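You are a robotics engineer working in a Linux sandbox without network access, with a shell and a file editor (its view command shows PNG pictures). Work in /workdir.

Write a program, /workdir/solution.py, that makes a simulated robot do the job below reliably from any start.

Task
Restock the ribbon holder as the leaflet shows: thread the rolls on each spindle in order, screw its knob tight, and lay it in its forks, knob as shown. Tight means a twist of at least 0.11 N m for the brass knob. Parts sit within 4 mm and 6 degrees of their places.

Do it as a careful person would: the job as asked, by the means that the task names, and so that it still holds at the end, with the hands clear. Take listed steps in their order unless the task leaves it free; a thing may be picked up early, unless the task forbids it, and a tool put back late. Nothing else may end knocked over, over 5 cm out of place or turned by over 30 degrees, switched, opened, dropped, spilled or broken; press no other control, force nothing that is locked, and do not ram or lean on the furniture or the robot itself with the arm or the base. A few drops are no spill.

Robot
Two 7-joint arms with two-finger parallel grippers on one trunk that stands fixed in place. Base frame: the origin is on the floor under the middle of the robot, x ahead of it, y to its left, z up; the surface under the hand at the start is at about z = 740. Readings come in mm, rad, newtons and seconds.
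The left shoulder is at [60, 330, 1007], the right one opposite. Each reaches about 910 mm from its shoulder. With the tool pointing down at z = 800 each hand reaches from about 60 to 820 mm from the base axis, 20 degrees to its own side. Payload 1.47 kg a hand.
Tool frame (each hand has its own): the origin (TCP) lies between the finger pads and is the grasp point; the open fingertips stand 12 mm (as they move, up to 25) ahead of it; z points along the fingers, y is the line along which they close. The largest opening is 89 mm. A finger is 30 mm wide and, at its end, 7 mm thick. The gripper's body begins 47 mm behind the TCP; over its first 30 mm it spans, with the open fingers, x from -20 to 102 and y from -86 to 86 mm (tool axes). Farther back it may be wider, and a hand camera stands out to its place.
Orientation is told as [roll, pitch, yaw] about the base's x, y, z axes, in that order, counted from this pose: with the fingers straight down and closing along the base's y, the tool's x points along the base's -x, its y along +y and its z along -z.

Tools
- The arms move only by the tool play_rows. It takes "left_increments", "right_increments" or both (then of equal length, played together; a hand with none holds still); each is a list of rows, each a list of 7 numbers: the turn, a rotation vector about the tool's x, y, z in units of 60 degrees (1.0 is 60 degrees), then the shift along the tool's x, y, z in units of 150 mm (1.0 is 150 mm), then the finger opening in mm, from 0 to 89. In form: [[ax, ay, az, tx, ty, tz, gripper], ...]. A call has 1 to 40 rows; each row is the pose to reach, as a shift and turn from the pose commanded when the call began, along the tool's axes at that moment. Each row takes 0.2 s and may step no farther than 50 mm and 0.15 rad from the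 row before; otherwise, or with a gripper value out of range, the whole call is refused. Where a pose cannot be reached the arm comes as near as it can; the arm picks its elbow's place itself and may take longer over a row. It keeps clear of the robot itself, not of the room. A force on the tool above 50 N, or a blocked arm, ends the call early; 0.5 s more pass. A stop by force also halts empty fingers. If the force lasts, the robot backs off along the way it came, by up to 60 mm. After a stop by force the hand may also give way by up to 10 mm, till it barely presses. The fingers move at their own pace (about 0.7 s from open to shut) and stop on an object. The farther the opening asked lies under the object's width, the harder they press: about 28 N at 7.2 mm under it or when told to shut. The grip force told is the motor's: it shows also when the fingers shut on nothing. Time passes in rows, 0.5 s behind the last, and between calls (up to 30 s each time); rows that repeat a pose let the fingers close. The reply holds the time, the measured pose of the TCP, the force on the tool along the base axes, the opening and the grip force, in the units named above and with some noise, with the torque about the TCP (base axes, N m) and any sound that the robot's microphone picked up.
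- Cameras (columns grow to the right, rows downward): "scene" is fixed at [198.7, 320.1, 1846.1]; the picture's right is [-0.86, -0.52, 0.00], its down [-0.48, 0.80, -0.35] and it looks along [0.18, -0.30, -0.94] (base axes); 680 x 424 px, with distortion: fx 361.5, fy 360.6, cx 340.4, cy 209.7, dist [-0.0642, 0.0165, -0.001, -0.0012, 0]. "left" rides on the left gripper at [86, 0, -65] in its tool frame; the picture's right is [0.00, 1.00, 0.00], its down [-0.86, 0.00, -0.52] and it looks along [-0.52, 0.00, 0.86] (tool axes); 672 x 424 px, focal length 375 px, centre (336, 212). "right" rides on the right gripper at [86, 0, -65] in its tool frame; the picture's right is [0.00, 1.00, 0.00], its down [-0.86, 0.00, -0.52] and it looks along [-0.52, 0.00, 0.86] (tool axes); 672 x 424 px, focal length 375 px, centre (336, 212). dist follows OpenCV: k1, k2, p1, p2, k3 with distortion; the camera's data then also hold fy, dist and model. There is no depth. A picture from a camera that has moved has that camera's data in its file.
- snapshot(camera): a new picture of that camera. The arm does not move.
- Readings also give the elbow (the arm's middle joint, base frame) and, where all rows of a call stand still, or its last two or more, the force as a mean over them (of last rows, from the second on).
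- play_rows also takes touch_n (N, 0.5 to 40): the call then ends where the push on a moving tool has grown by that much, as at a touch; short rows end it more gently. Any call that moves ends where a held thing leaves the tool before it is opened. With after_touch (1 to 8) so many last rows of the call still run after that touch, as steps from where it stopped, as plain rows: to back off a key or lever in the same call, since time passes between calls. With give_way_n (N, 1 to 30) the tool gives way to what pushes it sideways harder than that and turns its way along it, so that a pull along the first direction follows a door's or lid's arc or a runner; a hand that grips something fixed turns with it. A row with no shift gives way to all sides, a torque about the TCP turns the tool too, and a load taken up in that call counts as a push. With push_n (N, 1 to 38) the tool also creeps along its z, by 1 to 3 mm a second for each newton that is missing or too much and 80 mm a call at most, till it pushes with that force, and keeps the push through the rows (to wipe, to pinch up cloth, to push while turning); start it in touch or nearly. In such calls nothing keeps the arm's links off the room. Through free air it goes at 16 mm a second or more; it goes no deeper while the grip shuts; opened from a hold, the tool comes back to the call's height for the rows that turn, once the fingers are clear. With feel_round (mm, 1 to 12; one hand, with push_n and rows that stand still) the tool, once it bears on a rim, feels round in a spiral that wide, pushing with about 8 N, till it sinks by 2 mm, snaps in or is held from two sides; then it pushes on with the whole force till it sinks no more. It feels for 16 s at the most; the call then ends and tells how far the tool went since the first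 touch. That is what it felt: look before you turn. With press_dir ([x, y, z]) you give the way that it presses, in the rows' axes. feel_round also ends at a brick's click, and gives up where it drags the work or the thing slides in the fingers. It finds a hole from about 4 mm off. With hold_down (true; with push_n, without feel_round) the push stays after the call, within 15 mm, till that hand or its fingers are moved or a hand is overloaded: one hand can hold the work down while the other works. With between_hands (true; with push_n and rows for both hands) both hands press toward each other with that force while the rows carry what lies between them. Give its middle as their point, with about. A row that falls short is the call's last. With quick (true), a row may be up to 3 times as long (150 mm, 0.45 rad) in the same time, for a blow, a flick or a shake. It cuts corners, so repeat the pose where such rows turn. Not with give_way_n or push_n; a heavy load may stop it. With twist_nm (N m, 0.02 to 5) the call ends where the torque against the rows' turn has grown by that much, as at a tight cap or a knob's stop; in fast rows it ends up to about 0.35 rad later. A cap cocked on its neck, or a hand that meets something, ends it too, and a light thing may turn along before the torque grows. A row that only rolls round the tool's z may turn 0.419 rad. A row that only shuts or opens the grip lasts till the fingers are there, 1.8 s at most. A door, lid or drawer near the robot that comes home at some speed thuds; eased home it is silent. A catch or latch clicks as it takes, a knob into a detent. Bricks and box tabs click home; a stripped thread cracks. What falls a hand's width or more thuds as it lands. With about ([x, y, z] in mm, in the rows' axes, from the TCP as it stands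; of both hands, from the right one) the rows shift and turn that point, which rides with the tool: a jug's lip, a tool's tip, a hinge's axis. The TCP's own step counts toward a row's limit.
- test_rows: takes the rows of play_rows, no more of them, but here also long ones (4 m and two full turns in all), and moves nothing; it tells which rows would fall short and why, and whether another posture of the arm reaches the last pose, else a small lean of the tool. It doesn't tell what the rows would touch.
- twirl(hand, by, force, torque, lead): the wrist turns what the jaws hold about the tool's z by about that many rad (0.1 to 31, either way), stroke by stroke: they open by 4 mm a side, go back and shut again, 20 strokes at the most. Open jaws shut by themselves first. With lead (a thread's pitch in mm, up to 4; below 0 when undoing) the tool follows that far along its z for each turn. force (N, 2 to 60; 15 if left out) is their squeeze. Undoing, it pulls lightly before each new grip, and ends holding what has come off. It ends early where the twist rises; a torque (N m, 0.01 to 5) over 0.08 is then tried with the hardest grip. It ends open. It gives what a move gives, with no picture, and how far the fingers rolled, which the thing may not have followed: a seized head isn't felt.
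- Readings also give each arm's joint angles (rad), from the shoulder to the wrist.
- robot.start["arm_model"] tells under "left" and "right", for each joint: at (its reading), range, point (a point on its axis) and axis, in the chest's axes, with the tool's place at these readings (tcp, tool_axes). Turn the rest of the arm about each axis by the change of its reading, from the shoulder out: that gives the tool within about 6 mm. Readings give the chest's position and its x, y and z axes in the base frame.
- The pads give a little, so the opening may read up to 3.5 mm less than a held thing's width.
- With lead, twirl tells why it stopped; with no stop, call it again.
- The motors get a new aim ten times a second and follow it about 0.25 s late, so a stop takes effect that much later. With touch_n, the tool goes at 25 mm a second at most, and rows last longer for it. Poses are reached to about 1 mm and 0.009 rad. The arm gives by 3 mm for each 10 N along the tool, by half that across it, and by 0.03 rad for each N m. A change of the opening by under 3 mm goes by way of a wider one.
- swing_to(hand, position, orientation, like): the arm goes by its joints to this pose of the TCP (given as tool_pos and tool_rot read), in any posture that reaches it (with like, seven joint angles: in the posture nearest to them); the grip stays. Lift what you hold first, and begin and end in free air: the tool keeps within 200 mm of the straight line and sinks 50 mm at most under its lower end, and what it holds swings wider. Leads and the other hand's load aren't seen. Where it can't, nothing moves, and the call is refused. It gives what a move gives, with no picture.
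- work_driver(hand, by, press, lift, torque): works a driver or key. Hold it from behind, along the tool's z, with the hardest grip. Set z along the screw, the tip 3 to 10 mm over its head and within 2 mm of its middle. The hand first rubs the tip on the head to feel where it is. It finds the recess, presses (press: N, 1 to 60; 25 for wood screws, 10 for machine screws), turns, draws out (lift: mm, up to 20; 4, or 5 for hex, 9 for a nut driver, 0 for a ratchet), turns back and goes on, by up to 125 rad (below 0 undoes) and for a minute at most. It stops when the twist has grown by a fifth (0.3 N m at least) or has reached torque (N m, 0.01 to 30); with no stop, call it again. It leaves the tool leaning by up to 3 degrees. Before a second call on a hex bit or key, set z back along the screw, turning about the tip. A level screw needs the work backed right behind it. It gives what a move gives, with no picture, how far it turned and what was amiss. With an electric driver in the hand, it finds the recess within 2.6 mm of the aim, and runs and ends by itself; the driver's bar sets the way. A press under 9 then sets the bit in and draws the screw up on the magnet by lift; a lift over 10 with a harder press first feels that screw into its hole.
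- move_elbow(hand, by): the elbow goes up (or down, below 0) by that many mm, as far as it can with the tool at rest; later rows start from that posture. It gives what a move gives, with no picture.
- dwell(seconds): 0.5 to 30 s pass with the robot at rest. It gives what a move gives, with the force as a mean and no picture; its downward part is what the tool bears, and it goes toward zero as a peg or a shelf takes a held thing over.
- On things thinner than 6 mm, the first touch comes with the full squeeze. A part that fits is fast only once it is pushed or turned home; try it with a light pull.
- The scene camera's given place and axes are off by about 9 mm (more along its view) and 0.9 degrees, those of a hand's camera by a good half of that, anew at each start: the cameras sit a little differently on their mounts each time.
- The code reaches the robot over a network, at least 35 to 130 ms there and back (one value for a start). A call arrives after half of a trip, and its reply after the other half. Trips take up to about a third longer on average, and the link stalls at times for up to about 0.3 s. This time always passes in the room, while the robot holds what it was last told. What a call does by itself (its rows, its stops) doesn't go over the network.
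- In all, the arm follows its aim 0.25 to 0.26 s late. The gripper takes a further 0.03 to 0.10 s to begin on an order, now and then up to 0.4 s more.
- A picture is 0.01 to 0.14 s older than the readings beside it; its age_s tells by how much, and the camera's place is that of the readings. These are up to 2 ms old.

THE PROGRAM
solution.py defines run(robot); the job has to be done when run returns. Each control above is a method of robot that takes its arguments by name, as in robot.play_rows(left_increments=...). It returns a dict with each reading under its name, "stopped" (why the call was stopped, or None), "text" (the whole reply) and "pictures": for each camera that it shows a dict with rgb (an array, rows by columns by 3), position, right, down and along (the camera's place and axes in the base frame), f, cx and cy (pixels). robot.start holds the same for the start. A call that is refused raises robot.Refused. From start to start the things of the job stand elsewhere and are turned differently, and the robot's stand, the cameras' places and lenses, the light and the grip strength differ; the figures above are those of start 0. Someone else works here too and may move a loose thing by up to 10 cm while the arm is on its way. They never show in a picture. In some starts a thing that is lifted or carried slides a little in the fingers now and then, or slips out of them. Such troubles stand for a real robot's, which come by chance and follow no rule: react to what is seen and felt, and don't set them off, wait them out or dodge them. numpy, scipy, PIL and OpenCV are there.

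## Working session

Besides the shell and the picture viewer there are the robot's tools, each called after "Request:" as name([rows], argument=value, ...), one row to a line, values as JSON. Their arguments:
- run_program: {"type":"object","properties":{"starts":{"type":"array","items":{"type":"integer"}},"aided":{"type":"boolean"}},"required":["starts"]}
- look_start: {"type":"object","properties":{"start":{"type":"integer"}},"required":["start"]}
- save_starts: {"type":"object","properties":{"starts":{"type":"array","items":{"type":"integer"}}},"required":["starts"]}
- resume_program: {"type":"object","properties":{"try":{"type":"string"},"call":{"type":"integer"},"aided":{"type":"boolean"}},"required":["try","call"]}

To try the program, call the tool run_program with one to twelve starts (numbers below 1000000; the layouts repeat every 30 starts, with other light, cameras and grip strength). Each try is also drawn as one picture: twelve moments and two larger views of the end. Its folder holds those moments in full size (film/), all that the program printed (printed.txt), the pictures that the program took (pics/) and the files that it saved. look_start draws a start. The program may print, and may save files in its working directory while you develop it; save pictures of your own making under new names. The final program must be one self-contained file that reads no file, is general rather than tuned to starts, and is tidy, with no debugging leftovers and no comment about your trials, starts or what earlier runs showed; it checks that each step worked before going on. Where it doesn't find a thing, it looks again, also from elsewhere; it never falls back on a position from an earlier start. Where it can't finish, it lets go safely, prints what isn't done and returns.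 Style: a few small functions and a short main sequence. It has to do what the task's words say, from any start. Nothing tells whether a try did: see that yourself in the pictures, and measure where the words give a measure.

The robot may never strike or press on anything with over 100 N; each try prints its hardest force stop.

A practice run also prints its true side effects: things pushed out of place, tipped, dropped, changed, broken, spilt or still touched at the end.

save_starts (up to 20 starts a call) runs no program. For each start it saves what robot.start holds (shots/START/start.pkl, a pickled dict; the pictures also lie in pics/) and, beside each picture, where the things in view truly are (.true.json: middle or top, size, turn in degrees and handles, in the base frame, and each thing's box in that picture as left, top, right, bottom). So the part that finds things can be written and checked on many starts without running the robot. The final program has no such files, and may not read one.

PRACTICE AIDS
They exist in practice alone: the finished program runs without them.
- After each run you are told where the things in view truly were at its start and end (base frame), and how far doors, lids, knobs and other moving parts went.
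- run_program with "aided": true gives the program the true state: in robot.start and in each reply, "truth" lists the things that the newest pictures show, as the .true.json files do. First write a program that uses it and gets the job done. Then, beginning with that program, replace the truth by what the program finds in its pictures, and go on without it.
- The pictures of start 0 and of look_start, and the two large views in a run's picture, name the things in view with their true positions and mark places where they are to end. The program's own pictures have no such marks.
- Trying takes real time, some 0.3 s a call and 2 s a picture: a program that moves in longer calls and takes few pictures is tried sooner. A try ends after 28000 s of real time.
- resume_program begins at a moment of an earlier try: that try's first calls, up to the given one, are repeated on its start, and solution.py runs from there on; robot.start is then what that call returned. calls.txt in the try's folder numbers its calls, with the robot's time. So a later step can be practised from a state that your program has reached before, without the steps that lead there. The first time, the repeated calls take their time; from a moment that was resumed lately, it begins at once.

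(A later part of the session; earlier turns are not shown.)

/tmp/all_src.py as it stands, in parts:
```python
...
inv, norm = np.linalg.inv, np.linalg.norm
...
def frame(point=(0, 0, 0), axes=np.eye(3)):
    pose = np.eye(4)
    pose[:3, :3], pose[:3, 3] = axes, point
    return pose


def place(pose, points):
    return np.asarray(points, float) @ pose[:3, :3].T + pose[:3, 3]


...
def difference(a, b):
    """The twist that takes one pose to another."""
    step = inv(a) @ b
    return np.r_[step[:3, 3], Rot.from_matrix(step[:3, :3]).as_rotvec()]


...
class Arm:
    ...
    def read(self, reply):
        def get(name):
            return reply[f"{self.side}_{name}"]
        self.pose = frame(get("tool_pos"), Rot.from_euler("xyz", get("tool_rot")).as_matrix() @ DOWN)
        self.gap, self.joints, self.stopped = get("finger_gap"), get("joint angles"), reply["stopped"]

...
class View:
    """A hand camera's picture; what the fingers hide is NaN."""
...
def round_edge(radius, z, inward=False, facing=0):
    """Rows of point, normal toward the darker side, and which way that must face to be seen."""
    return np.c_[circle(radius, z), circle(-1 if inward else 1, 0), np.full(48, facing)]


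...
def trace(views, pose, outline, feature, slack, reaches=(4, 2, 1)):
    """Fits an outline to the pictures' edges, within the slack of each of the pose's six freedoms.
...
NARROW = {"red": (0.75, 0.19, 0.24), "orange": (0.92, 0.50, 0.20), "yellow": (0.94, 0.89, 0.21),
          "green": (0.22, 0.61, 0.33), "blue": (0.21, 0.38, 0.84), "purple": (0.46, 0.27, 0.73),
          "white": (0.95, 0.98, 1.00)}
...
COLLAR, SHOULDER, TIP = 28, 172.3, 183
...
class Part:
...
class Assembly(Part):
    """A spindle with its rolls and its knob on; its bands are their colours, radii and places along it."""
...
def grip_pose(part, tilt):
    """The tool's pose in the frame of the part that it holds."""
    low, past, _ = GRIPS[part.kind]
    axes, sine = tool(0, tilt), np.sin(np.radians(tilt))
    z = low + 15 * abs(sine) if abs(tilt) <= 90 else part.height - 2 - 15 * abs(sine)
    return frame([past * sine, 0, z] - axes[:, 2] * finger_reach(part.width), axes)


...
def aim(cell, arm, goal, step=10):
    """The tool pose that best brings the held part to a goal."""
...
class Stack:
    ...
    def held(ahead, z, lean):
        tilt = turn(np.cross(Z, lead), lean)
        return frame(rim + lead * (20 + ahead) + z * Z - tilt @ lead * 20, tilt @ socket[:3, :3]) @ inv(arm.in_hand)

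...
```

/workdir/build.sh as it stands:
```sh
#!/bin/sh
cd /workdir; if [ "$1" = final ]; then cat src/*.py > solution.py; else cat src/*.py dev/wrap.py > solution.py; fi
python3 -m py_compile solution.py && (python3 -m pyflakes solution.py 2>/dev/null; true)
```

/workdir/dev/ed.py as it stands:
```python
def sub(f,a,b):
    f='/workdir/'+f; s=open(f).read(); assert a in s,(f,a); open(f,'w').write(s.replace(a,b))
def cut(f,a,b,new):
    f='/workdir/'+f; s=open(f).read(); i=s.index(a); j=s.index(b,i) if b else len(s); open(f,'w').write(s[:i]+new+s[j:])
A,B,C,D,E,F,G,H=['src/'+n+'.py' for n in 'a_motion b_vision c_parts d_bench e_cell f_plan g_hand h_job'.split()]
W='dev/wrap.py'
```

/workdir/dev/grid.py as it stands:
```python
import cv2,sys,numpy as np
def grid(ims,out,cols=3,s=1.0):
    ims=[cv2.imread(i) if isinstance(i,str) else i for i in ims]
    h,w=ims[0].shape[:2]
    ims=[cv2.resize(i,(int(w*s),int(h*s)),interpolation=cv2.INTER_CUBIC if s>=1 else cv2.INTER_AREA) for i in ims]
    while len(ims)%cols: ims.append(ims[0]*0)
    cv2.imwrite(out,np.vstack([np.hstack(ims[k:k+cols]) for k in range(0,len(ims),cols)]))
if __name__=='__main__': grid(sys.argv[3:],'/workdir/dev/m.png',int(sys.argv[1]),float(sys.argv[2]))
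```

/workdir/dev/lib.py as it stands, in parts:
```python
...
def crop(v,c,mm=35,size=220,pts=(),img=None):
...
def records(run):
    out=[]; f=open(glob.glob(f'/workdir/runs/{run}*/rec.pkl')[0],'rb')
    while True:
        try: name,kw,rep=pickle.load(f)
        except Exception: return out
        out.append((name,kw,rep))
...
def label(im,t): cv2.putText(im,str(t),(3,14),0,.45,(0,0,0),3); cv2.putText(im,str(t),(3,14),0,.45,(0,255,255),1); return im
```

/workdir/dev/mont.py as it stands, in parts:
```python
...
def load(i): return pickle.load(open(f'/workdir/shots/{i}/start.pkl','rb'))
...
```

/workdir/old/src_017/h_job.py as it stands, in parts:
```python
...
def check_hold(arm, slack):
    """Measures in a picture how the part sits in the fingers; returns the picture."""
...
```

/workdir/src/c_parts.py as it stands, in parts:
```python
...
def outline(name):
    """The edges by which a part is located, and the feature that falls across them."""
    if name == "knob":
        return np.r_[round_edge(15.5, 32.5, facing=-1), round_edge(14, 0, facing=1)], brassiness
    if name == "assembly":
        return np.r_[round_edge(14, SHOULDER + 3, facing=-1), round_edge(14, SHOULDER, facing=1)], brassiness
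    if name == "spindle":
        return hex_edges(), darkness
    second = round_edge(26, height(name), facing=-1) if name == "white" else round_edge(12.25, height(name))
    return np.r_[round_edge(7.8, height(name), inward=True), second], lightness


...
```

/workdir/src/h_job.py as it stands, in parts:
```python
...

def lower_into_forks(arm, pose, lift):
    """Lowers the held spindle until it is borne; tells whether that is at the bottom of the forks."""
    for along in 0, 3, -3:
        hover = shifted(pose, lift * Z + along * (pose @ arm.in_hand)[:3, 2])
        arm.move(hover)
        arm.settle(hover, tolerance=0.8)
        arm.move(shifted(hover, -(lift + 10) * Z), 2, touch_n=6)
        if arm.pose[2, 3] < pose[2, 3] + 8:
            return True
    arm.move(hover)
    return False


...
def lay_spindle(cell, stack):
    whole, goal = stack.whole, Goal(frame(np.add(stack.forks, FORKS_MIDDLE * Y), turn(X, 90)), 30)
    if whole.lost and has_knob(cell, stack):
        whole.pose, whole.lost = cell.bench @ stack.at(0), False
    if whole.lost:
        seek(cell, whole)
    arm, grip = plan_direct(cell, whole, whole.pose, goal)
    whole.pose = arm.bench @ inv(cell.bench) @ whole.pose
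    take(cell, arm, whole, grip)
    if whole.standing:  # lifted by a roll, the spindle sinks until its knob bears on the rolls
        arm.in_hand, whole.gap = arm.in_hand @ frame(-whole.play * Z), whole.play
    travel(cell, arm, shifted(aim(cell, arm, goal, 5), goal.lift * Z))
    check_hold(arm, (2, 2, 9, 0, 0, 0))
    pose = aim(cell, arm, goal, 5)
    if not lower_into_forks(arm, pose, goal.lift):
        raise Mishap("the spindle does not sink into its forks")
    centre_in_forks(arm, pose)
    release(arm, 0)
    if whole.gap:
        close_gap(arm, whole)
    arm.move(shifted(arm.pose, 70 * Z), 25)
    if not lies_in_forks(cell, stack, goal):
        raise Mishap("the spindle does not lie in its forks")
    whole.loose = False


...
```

View /workdir/dev/m.png

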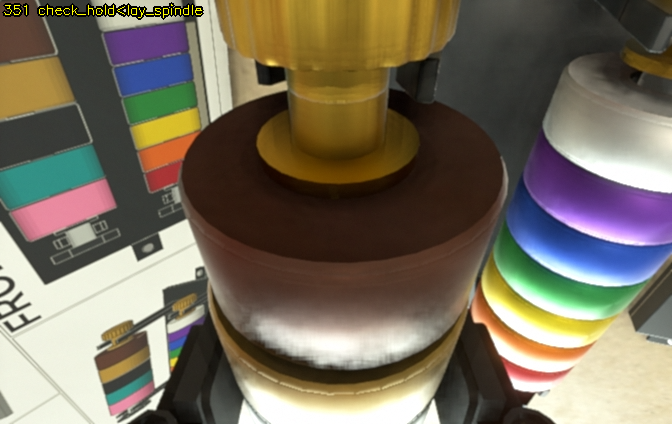

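```bash
cd /workdir/dev; cp hold_cases.pkl hold_a.pkl; timeout 400 python3 z6.py 021 020 019 018 > o1.txt; wc -l o1.txt; awk '{print}' o1.txt | python3 -c "
import sys,re
for l in sys.stdin:
    m=re.search(r'\[(.*?)\] ([\d.]+) err (\S+)',l)
    if m and (abs(float(m.group(1).split()[2])+float(m.group(3))-1.3)>1.5 or abs(float(m.group(3)))>2): print(l.rstrip()[:130])
"; cp hold_cases.pkl hold_b.pkl
cat > z7.py <<'E'
from lib import *
C=pickle.load(open('hold_a.pkl','rb'))+pickle.load(open('hold_b.pkl','rb'))
def brass2(c): return np.log(np.maximum(c[...,0]-c[...,2],0)+25)
def brass3(c): return np.log((c[...,1]+20)/(c[...,2]+20))
S=SHOULDER
A=np.r_[round_edge(14,S+3,facing=-1),round_edge(14,S,facing=1)]
Bo=np.r_[round_edge(14,S+3),round_edge(14,S,facing=1)]
Hd=round_edge(15.7,S+21,facing=1)
opts={'A':(A,brassiness),'A+head':(np.r_[A,Hd],brassiness),'B':(Bo,brassiness),'B+head':(np.r_[Bo,Hd],brassiness),'B2':(Bo,brass2),'B2+head':(np.r_[Bo,Hd],brass2),'far+head':(np.r_[round_edge(14,S+3,facing=-1),Hd],brassiness),'A3':(A,brass3)}
whole=Assembly([Part(n) for n in NARROW],np.eye(4)); res={k:[] for k in opts}
for name,n,img,told,mount,f,centre,T,est,six,y in C:
    v=View.__new__(View); v.image,v.told,v.f,v.centre=img.astype(np.float32),told,f,centre; v.arm=types.SimpleNamespace(mount=mount)
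    P=min((T@inv(grip_pose(whole,t)) for t in (80,90,72)),key=lambda p:p[1,2]); P[:3,3]=est; held=P@frame(-six[:3])
    for k,(o,ft) in opts.items():
        pose,sh=max((trace([v],held@frame(s*Z),o,ft,(2,2,9,0,0,0),(4,3,2,1.5,1)) for s in (0,-3,3,-6,-9,-12)),key=lambda x:x[1])
        res[k].append((pose[1,3]-91.5-y,sh))
for k,r in res.items():
    r=np.array(r); print(k,len(r),'mean %.2f sd %.2f'%(r[:,0].mean(),r[:,0].std()),np.sort(r[:,0])[[0,1,2,3,-4,-3,-2,-1]],'share',(np.sort(r[:,1])[[0,1,2,len(r)//2]]*100).round())
E
timeout 170 python3 z7.py
```

```text
74 o1.txt
018_start40 254 l [0.  0.1 0.3] 0.08 err 3.1 [-65. -46. -26.  -7.  13.  34.  53.]
018_start40 280 l [-0. -0. -0.] 0.0 err 3.1 [-70. -49. -30. -10.  14.  34.  54.]
018_start41 260 l [ 9.1  1.8 -1. ] 0.29 err 3.8 [-65. -45. -25.  -6.  14.  34.  54.]
018_start43 206 l [ 4.2 -2.  -1.2] 0.88 err 2.2 [-71. -51. -32. -12.   7.  34.]
018_start43 227 l [-1.8 -1.9  4.9] 0.23 err 3.5 [-67.5 -47.5 -28.5  -8.5  11.5  32.5]
018_start43 238 l [-11.4   1.2  -1.8] 0.58 err 5.1 [-70.5 -50.5 -31.5 -12.5  14.5  33.5]
019_start34 415 l [-0.8 -3.6 -1. ] 0.48 err 3.0 [-64. -35.  -6.  22.  50.]
019_start50 221 l [ 1.5 -0.9 -1.3] 0.81 err 2.2 [-71. -51. -31. -12.   8.  34.  54.]
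019_start56 324 l [ 7.2  0.6 -1.8] 0.69 err 2.5 [-67. -39. -11.  22.  50.]
019_start69 245 l [ 4.5 -0.5 -2.1] 0.9 err 3.4 [-71. -51. -31. -12.   8.  34.  54.]
019_start69 377 l [ 1.   0.2 -0.9] 0.81 err 3.5 [-66. -37.  -9.  22.  50.]
019_start69 398 l [ 2.  -1.7  0.7] 0.6 err 3.4 [-64. -36.  -8.  22.  50.]
019_start72 313 l [ 3.8 -0.6 -0.9] 0.88 err 2.4 [-70. -51. -31. -12.   8.  34.  54.]
020_start61 236 l [ 3.7  0.7 -0.7] 0.83 err 2.4 [-70.5 -51.5 -31.5 -11.5   8.5  33.5  53.5]
020_start63 236 l [-0.3 -2.1 -0.8] 0.88 err 2.1 [-70.5 -50.5 -31.5 -11.5   8.5  34.5  53.5]
020_start66 374 l [ 0.4 -1.4  3.9] 0.56 err -2.5 [-66. -38. -11.  22.  50.]
A 122 mean 0.43 sd 2.10 [-2.6 -2.1 -1.9 -1.6  8.2  9.4 10.5 11. ] share [ 0.  8. 10. 79.]
A+head 122 mean 0.63 sd 2.51 [-3.4 -2.1 -1.9 -1.7  7.8  8.8 10.1 20.3] share [ 0.  6. 25. 77.]
B 122 mean 0.25 sd 1.66 [-2.7 -2.  -1.9 -1.6  3.3  4.6  9.4 10.6] share [ 0.  8. 19. 85.]
B+head 122 mean 0.39 sd 2.17 [-2.7 -2.  -1.9 -1.6  3.7  3.7  6.4 20.3] share [ 0.  6. 19. 82.]
B2 122 mean 0.34 sd 1.94 [-2.4 -1.7 -1.5 -1.5  3.5 10.3 10.9 11. ] share [ 0.  8. 29. 81.]
B2+head 122 mean 0.51 sd 1.44 [-2.4 -1.7 -1.7 -1.5  3.5  3.6  6.4  7.5] share [ 0.  7. 29. 76.]
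far+head 122 mean 0.83 sd 2.80 [-1.9 -1.5 -1.4 -1.4  8.4 13.5 13.5 20.3] share [ 0.  7. 19. 68.]
A3 122 mean 0.28 sd 2.14 [-3.8 -3.4 -3.2 -3.2  7.1  7.5 10.4 11.3] share [ 0.  4. 10. 77.]
```

```bash
cd /workdir/dev; python3 - <<'E'
s=open('z7.py').read()
s=s.replace("for name,n,img,told,mount,f,centre,T,est,six,y in C:","rng=np.random.default_rng(0); C=[c for c in C if c[0][:3] not in ('018','019')]\nfor name,n,img,told,mount,f,centre,T,est,six,y in C*3:")
s=s.replace("held=P@frame(-six[:3])","held=P@frame(-six[:3]+rng.normal(size=3)*[.7,.7,1.5]+Z*rng.choice([0,0,7]))")
s=s.replace("opts={","opts={'B3':(Bo,brass3),'B2A':(A,brass2),").replace(",'far+head':(np.r_[round_edge(14,S+3,facing=-1),Hd],brassiness),'A3':(A,brass3)","")
s=s.replace("for k,r in res.items():","for k,r in res.items():").replace("whole=Assembly","opts=dict(list(opts.items())[int(sys.argv[1])::2])\nwhole=Assembly")
open('z7.py','w').write(s)
E
timeout 550 python3 z7.py 0 > o1.txt & timeout 550 python3 z7.py 1 > o2.txt; wait; cat o1.txt o2.txt
```

```text
B3 273 mean -0.05 sd 0.80 [-2.6 -2.6 -2.6 -2.4  1.6  1.6  1.6  2.7] share [34. 34. 37. 83.]
A 273 mean -0.20 sd 1.03 [-5.  -4.  -3.9 -3.8  1.6  1.6  1.6  5.2] share [40. 46. 48. 79.]
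B 273 mean -0.10 sd 0.83 [-2.8 -2.7 -2.7 -2.   1.6  1.6  2.7  3.3] share [35. 40. 43. 85.]
B2 273 mean -0.12 sd 0.76 [-2.4 -2.4 -2.4 -1.7  1.3  1.5  2.   2.7] share [40. 43. 43. 82.]
B2A 273 mean -0.26 sd 1.14 [-4.1 -4.1 -4.1 -4.   1.3  1.3  1.3  1.3] share [23. 44. 44. 79.]
A+head 273 mean 0.06 sd 1.50 [-4.3 -3.8 -3.6 -3.6  2.2  3.2  3.5 17.3] share [22. 40. 48. 78.]
B+head 273 mean 0.03 sd 0.90 [-2.8 -2.7 -2.7 -2.   2.2  2.3  2.7  3.3] share [35. 43. 45. 82.]
B2+head 273 mean 0.26 sd 1.03 [-2.4 -2.4 -2.4 -1.7  2.9  2.9  3.3  3.3] share [43. 43. 49. 78.]
```

```bash
cd /workdir/dev; cat > z8.py <<'E'
from lib import *
C=pickle.load(open('hold_a.pkl','rb'))+pickle.load(open('hold_b.pkl','rb')); C=[c for c in C if c[0][:3] not in ('018','019')]
S=SHOULDER; Bo=np.r_[round_edge(14,S+3),round_edge(14,S,facing=1)]
whole=Assembly([Part(n) for n in NARROW],np.eye(4)); R=[]
for name,n,img,told,mount,f,centre,T,est,six,y in C:
    v=View.__new__(View); v.image,v.told,v.f,v.centre=img.astype(np.float32),told,f,centre; v.arm=types.SimpleNamespace(mount=mount)
    P=min((T@inv(grip_pose(whole,t)) for t in (80,90,72)),key=lambda p:p[1,2]); P[:3,3]=est; held=P@frame(-six[:3])
    pose,sh=max((trace([v],held@frame(s*Z),Bo,brassiness,(2,2,9,0,0,0),(4,3,2,1.5,1)) for s in (0,-3,3,-6,-9,-12)),key=lambda x:x[1])
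    e=pose[1,3]-91.5-y
    R.append((sh,e,label(crop(v,place(pose,S*Z),28,260,[(place(pose,Bo[:,:3]),(0,255,0))]),f'{name[:3]}_{name[9:]} {sh:.2f} {e:.1f}')))
R.sort(key=lambda r:r[0]); A=R[:5]; R.sort(key=lambda r:-abs(r[1])); montage([r[2] for r in A+R[:5]],'m.png',5,1)
E
timeout 300 python3 z8.py
```

```text
(no output)
```

View /workdir/dev/m.png

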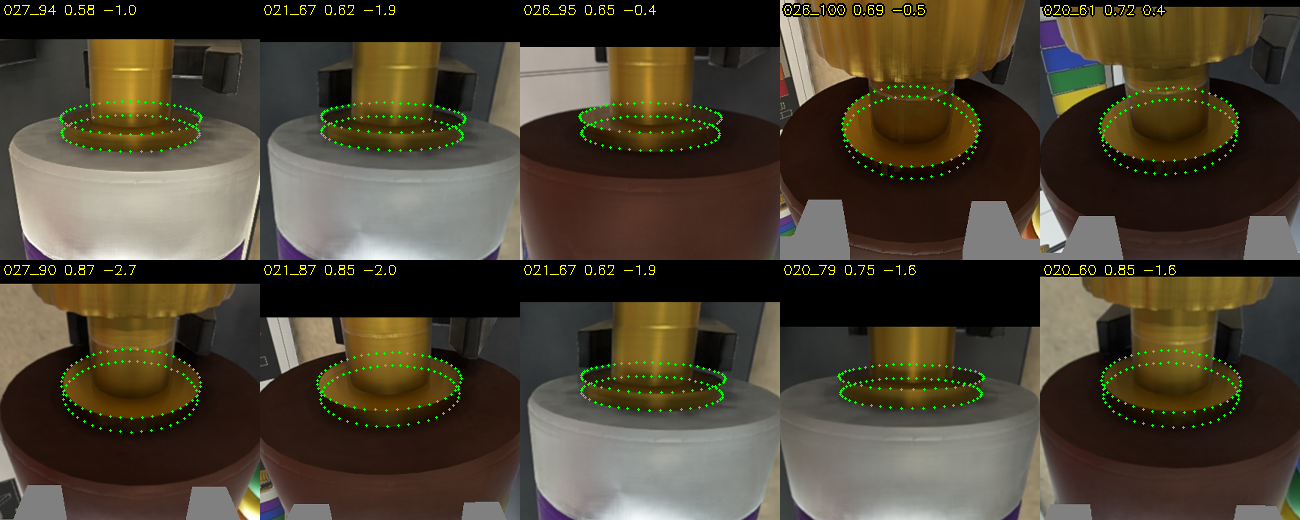

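```bash
cd /workdir/dev; cat > e.py <<'E'
from ed import *
sub(C,'np.r_[round_edge(14, SHOULDER + 3, facing=-1), round_edge(14, SHOULDER, facing=1)]','np.r_[round_edge(14, SHOULDER + 3), round_edge(14, SHOULDER, facing=1)]')
sub(H,'''def lower_into_forks(arm, pose, lift):''','''def check_slide(arm):
    """Measures how a full spindle sits in the fingers; a slide no larger than the picture's error counts by half."""
    before = arm.in_hand
    check_hold(arm, (2, 2, 9, 0, 0, 0))
    slide = difference(before, arm.in_hand)[2]
    if abs(slide) < 4:
        arm.in_hand = arm.in_hand @ frame(-slide / 2 * Z)


def lower_into_forks(arm, pose, lift):''')
sub(H,'''    check_hold(arm, (2, 2, 9, 0, 0, 0))
    pose = aim(cell, arm, goal, 5)''','''    check_slide(arm)
    pose = aim(cell, arm, goal, 5)''')
E
python3 e.py; cd ..; ./build.sh; sed -n '/^def close_gap/,$p' src/h_job.py; awk 'length>120' src/*.py; grep -h twirl runs/027_start9[01]/log.txt | cut -c1-600
```

```text
def close_gap(arm, whole):
    """Moves the open hand to the last roll of a spindle in its forks, and slides the rolls toward the hex head."""
    axis = whole.pose[:3, 2]
    pose = shifted(arm.pose, axis * ((place(whole.pose, (SHOULDER - 15) * Z) - arm.pose[:3, 3]) @ axis))
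    if not arm.move(pose, 10, touch_n=4) or norm((arm.pose - pose)[:3, 3]) > 6:
        raise Mishap("the fingers did not get to the last roll")
    arm.settle(pose, tolerance=0.8)
    arm.grip(whole.width - 4)
    arm.move(shifted(arm.pose, (1 - whole.gap) * axis), 1.5)
    arm.grip(whole.width + 14)
    whole.gap = 0


def check_slide(arm):
    """Measures how a full spindle sits in the fingers; a slide no larger than the picture's error counts by half."""
    before = arm.in_hand
    check_hold(arm, (2, 2, 9, 0, 0, 0))
    slide = difference(before, arm.in_hand)[2]
    if abs(slide) < 4:
        arm.in_hand = arm.in_hand @ frame(-slide / 2 * Z)


def lower_into_forks(arm, pose, lift):
    """Lowers the held spindle until it is borne; tells whether that is at the bottom of the forks."""
    for along in 0, 3, -3:
        hover = shifted(pose, lift * Z + along * (pose @ arm.in_hand)[:3, 2])
        arm.move(hover)
        arm.settle(hover, tolerance=0.8)
        arm.move(shifted(hover, -(lift + 10) * Z), 2, touch_n=6)
        if arm.pose[2, 3] < pose[2, 3] + 8:
            return True
    arm.move(hover)
    return False


def centre_in_forks(arm, pose):
    """Lifts the held spindle a little and sets it down again, until it lies midway between its forks."""
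    axis = (pose @ arm.in_hand)[:3, 2]
    for _ in range(3):
        if abs((pose - arm.pose)[:3, 3] @ axis) < 0.6:
            return
        arm.move(shifted(arm.pose, 6 * Z), 3)
        arm.settle(shifted(arm.pose, axis * ((pose - arm.pose)[:3, 3] @ axis)), tolerance=0.4)
        arm.move(shifted(arm.pose, -9 * Z), 1.5, touch_n=4)


def lies_in_forks(cell, stack, goal):
    """Whether pictures show the full spindle at its place; where they show it elsewhere, that is noted."""
    views = look_round(cell, stack.forks, 300, (0 * X, -120 * X))
    wanted, whole = views[0].arm.bench @ goal.pose, stack.whole
    if locate(cell, whole, views, near(cell, whole, 120)):
        ends = np.outer([COLLAR, SHOULDER], Z)
        off = place(whole.pose, ends) - place(wanted, ends)
        return np.all((off > [-7, -8, -22]) & (off < [7, 8, 9]))
    return False


def lay_spindle(cell, stack):
    whole, goal = stack.whole, Goal(frame(np.add(stack.forks, FORKS_MIDDLE * Y), turn(X, 90)), 30)
    if whole.lost and has_knob(cell, stack):
        whole.pose, whole.lost = cell.bench @ stack.at(0), False
    if whole.lost:
        seek(cell, whole)
    arm, grip = plan_direct(cell, whole, whole.pose, goal)
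    whole.pose = arm.bench @ inv(cell.bench) @ whole.pose
    take(cell, arm, whole, grip)
    if whole.standing:  # lifted by a roll, the spindle sinks until its knob bears on the rolls
        arm.in_hand, whole.gap = arm.in_hand @ frame(-whole.play * Z), whole.play
    travel(cell, arm, shifted(aim(cell, arm, goal, 5), goal.lift * Z))
    check_slide(arm)
    pose = aim(cell, arm, goal, 5)
    if not lower_into_forks(arm, pose, goal.lift):
        raise Mishap("the spindle does not sink into its forks")
    centre_in_forks(arm, pose)
    release(arm, 0)
    if whole.gap:
        close_gap(arm, whole)
    arm.move(shifted(arm.pose, 70 * Z), 25)
    if not lies_in_forks(cell, stack, goal):
        raise Mishap("the spindle does not lie in its forks")
    whole.loose = False


def plan_stacks(cell):
    """The two stacks, each at the socket on the side where its rolls lie."""
    narrow, wide = (np.mean([part.middle[1] for part in cell.parts if part.name in names and not part.lost])
                    for names in (NARROW, WIDE))
    side = SOCKET_Y if narrow > wide else -SOCKET_Y
    return [Stack(NARROW, side, FRONT_FORKS), Stack(WIDE, -side, BACK_FORKS)]


def restock(cell):
    achieve(cell, survey)
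    stacks = plan_stacks(cell)
    for stack in stacks:
        achieve(cell, check_socket, stack)
    for part in cell.parts:
        if part.lost:
            achieve(cell, seek, part)
    for knob in cell.loose("knob"):
        if any(norm(knob.pose[:3, 3] - place(cell.bench, stack.socket)) < 90 for stack in stacks):
            achieve(cell, set_aside, knob)
    for stack in stacks:
        if not stack.parts:
            achieve(cell, seat_spindle, stack)
    for stack in stacks:
        for name in stack.names:
            achieve(cell, thread_roll, stack, name)
        achieve(cell, screw_knob, stack)
        achieve(cell, lay_spindle, stack)


def run(robot):
    cell = Cell(robot)
    try:
        restock(cell)
    except Unfinished as reason:
        print(f"Stopped: {reason}. Not in place:", ", ".join(part.name for part in cell.parts if part.loose))
        let_go(cell)
```

```bash
cd /workdir/dev; cat > z9.py <<'E'
from lib import *
for d in sorted(glob.glob('/workdir/runs/027_start9[01]*')):
    for n,(name,kw,rep) in enumerate(records(os.path.basename(d))):
        if name=='twirl': print(n,kw,rep['stopped'],rep['fingers rolled'],rep[kw['hand']+'_wrist_torque'],round(rep[kw['hand']+'_tool_pos'][2],1))
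print(rep['text'][:100])
print([r['text'] for nme,_,r in records('027_start91') if nme=='twirl'][-1][-700:])
E
python3 z9.py
```

```text
206 {'hand': 'left', 'by': 25, 'lead': 1.25, 'torque': 0.16} None 18.675 [0.02, -0.01, 0.0] 962.3
207 {'hand': 'left', 'by': 25, 'lead': 1.25, 'torque': 0.16} None 15.708 [-0.01, 0.0, -0.04] 960.2
208 {'hand': 'left', 'by': 25, 'lead': 1.25, 'torque': 0.16} the twist at the wrist rose to the torque asked for 3.334 [0.03, -0.02, 0.04] 959.4
336 {'hand': 'right', 'by': 25, 'lead': 1.25, 'torque': 0.16} None 18.326 [-0.01, 0.01, 0.0] 963.2
337 {'hand': 'right', 'by': 25, 'lead': 1.25, 'torque': 0.16} None 15.708 [-0.01, -0.01, -0.01] 960.8
338 {'hand': 'right', 'by': 25, 'lead': 1.25, 'torque': 0.16} the twist at the wrist rose to the torque asked for 3.752 [-0.01, -0.01, -0.02] 960.6
209 {'hand': 'right', 'by': 25, 'lead': 1.25, 'torque': 0.16} None 18.151 [0.04, -0.03, 0.04] 962.9
210 {'hand': 'right', 'by': 25, 'lead': 1.25, 'torque': 0.16} None 15.708 [0.01, -0.02, 0.0] 961.0
211 {'hand': 'right', 'by': 25, 'lead': 1.25, 'torque': 0.16} the twist at the wrist rose to the torque asked for 3.752 [0.0, -0.04, -0.04] 960.8
339 {'hand': 'right', 'by': 25, 'lead': 1.25, 'torque': 0.16} None 18.326 [-0.02, -0.01, 0.01] 963.2
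340 {'hand': 'right', 'by': 25, 'lead': 1.25, 'torque': 0.16} None 15.708 [-0.03, 0.01, 0.0] 960.1
341 {'hand': 'right', 'by': 25, 'lead': 1.25, 'torque': 0.16} the twist at the wrist rose to the torque asked for 3.752 [-0.02, 0.0, 0.0] 960.4
taken
1, 0.03, 0.01]
left_finger_gap: 65.7
left_finger_force: 0.1
left_joint angles: [-0.058, -0.627, -0.709, 2.053, -0.389, 1.587, 0.197]
left_elbow: [-79.5, 358.8, 1268.5]
right_tool_pos: [468.8, -35.3, 960.4]
right_tool_rot: [-0.012, 0.007, -1.743]
right_force: [0.7, 0.3, -0.3]
right_mean force: [-0.03, 0.01, 0.08]
right_wrist_torque: [-0.02, 0.0, 0.0]
right_finger_gap: 47.7
right_finger_force: 0.1
right_joint angles: [0.288, 0.131, 0.347, 1.911, -0.033, 1.11, -0.75]
right_elbow: [135.2, -288.3, 1292.3]
chest position: [-0.0, -0.1, 1006.9]
chest axes: [[1.0, 0.0, 0.0], [0.0, 1.0, 0.0], [0.0, 0.0, 1.0]]
fingers rolled: 3.752
strokes: 4
stopped: the twist at the wrist rose to the torque asked for
```

```bash
cd /workdir; ./build.sh final; grep -n -i -E "truth|pickle|open\(|dev wrapper" solution.py; wc -l solution.py; md5sum solution.py
```

```text
1433 solution.py
cf10bbfd6dc3bdfd42260b56f4a2b032  solution.py
```

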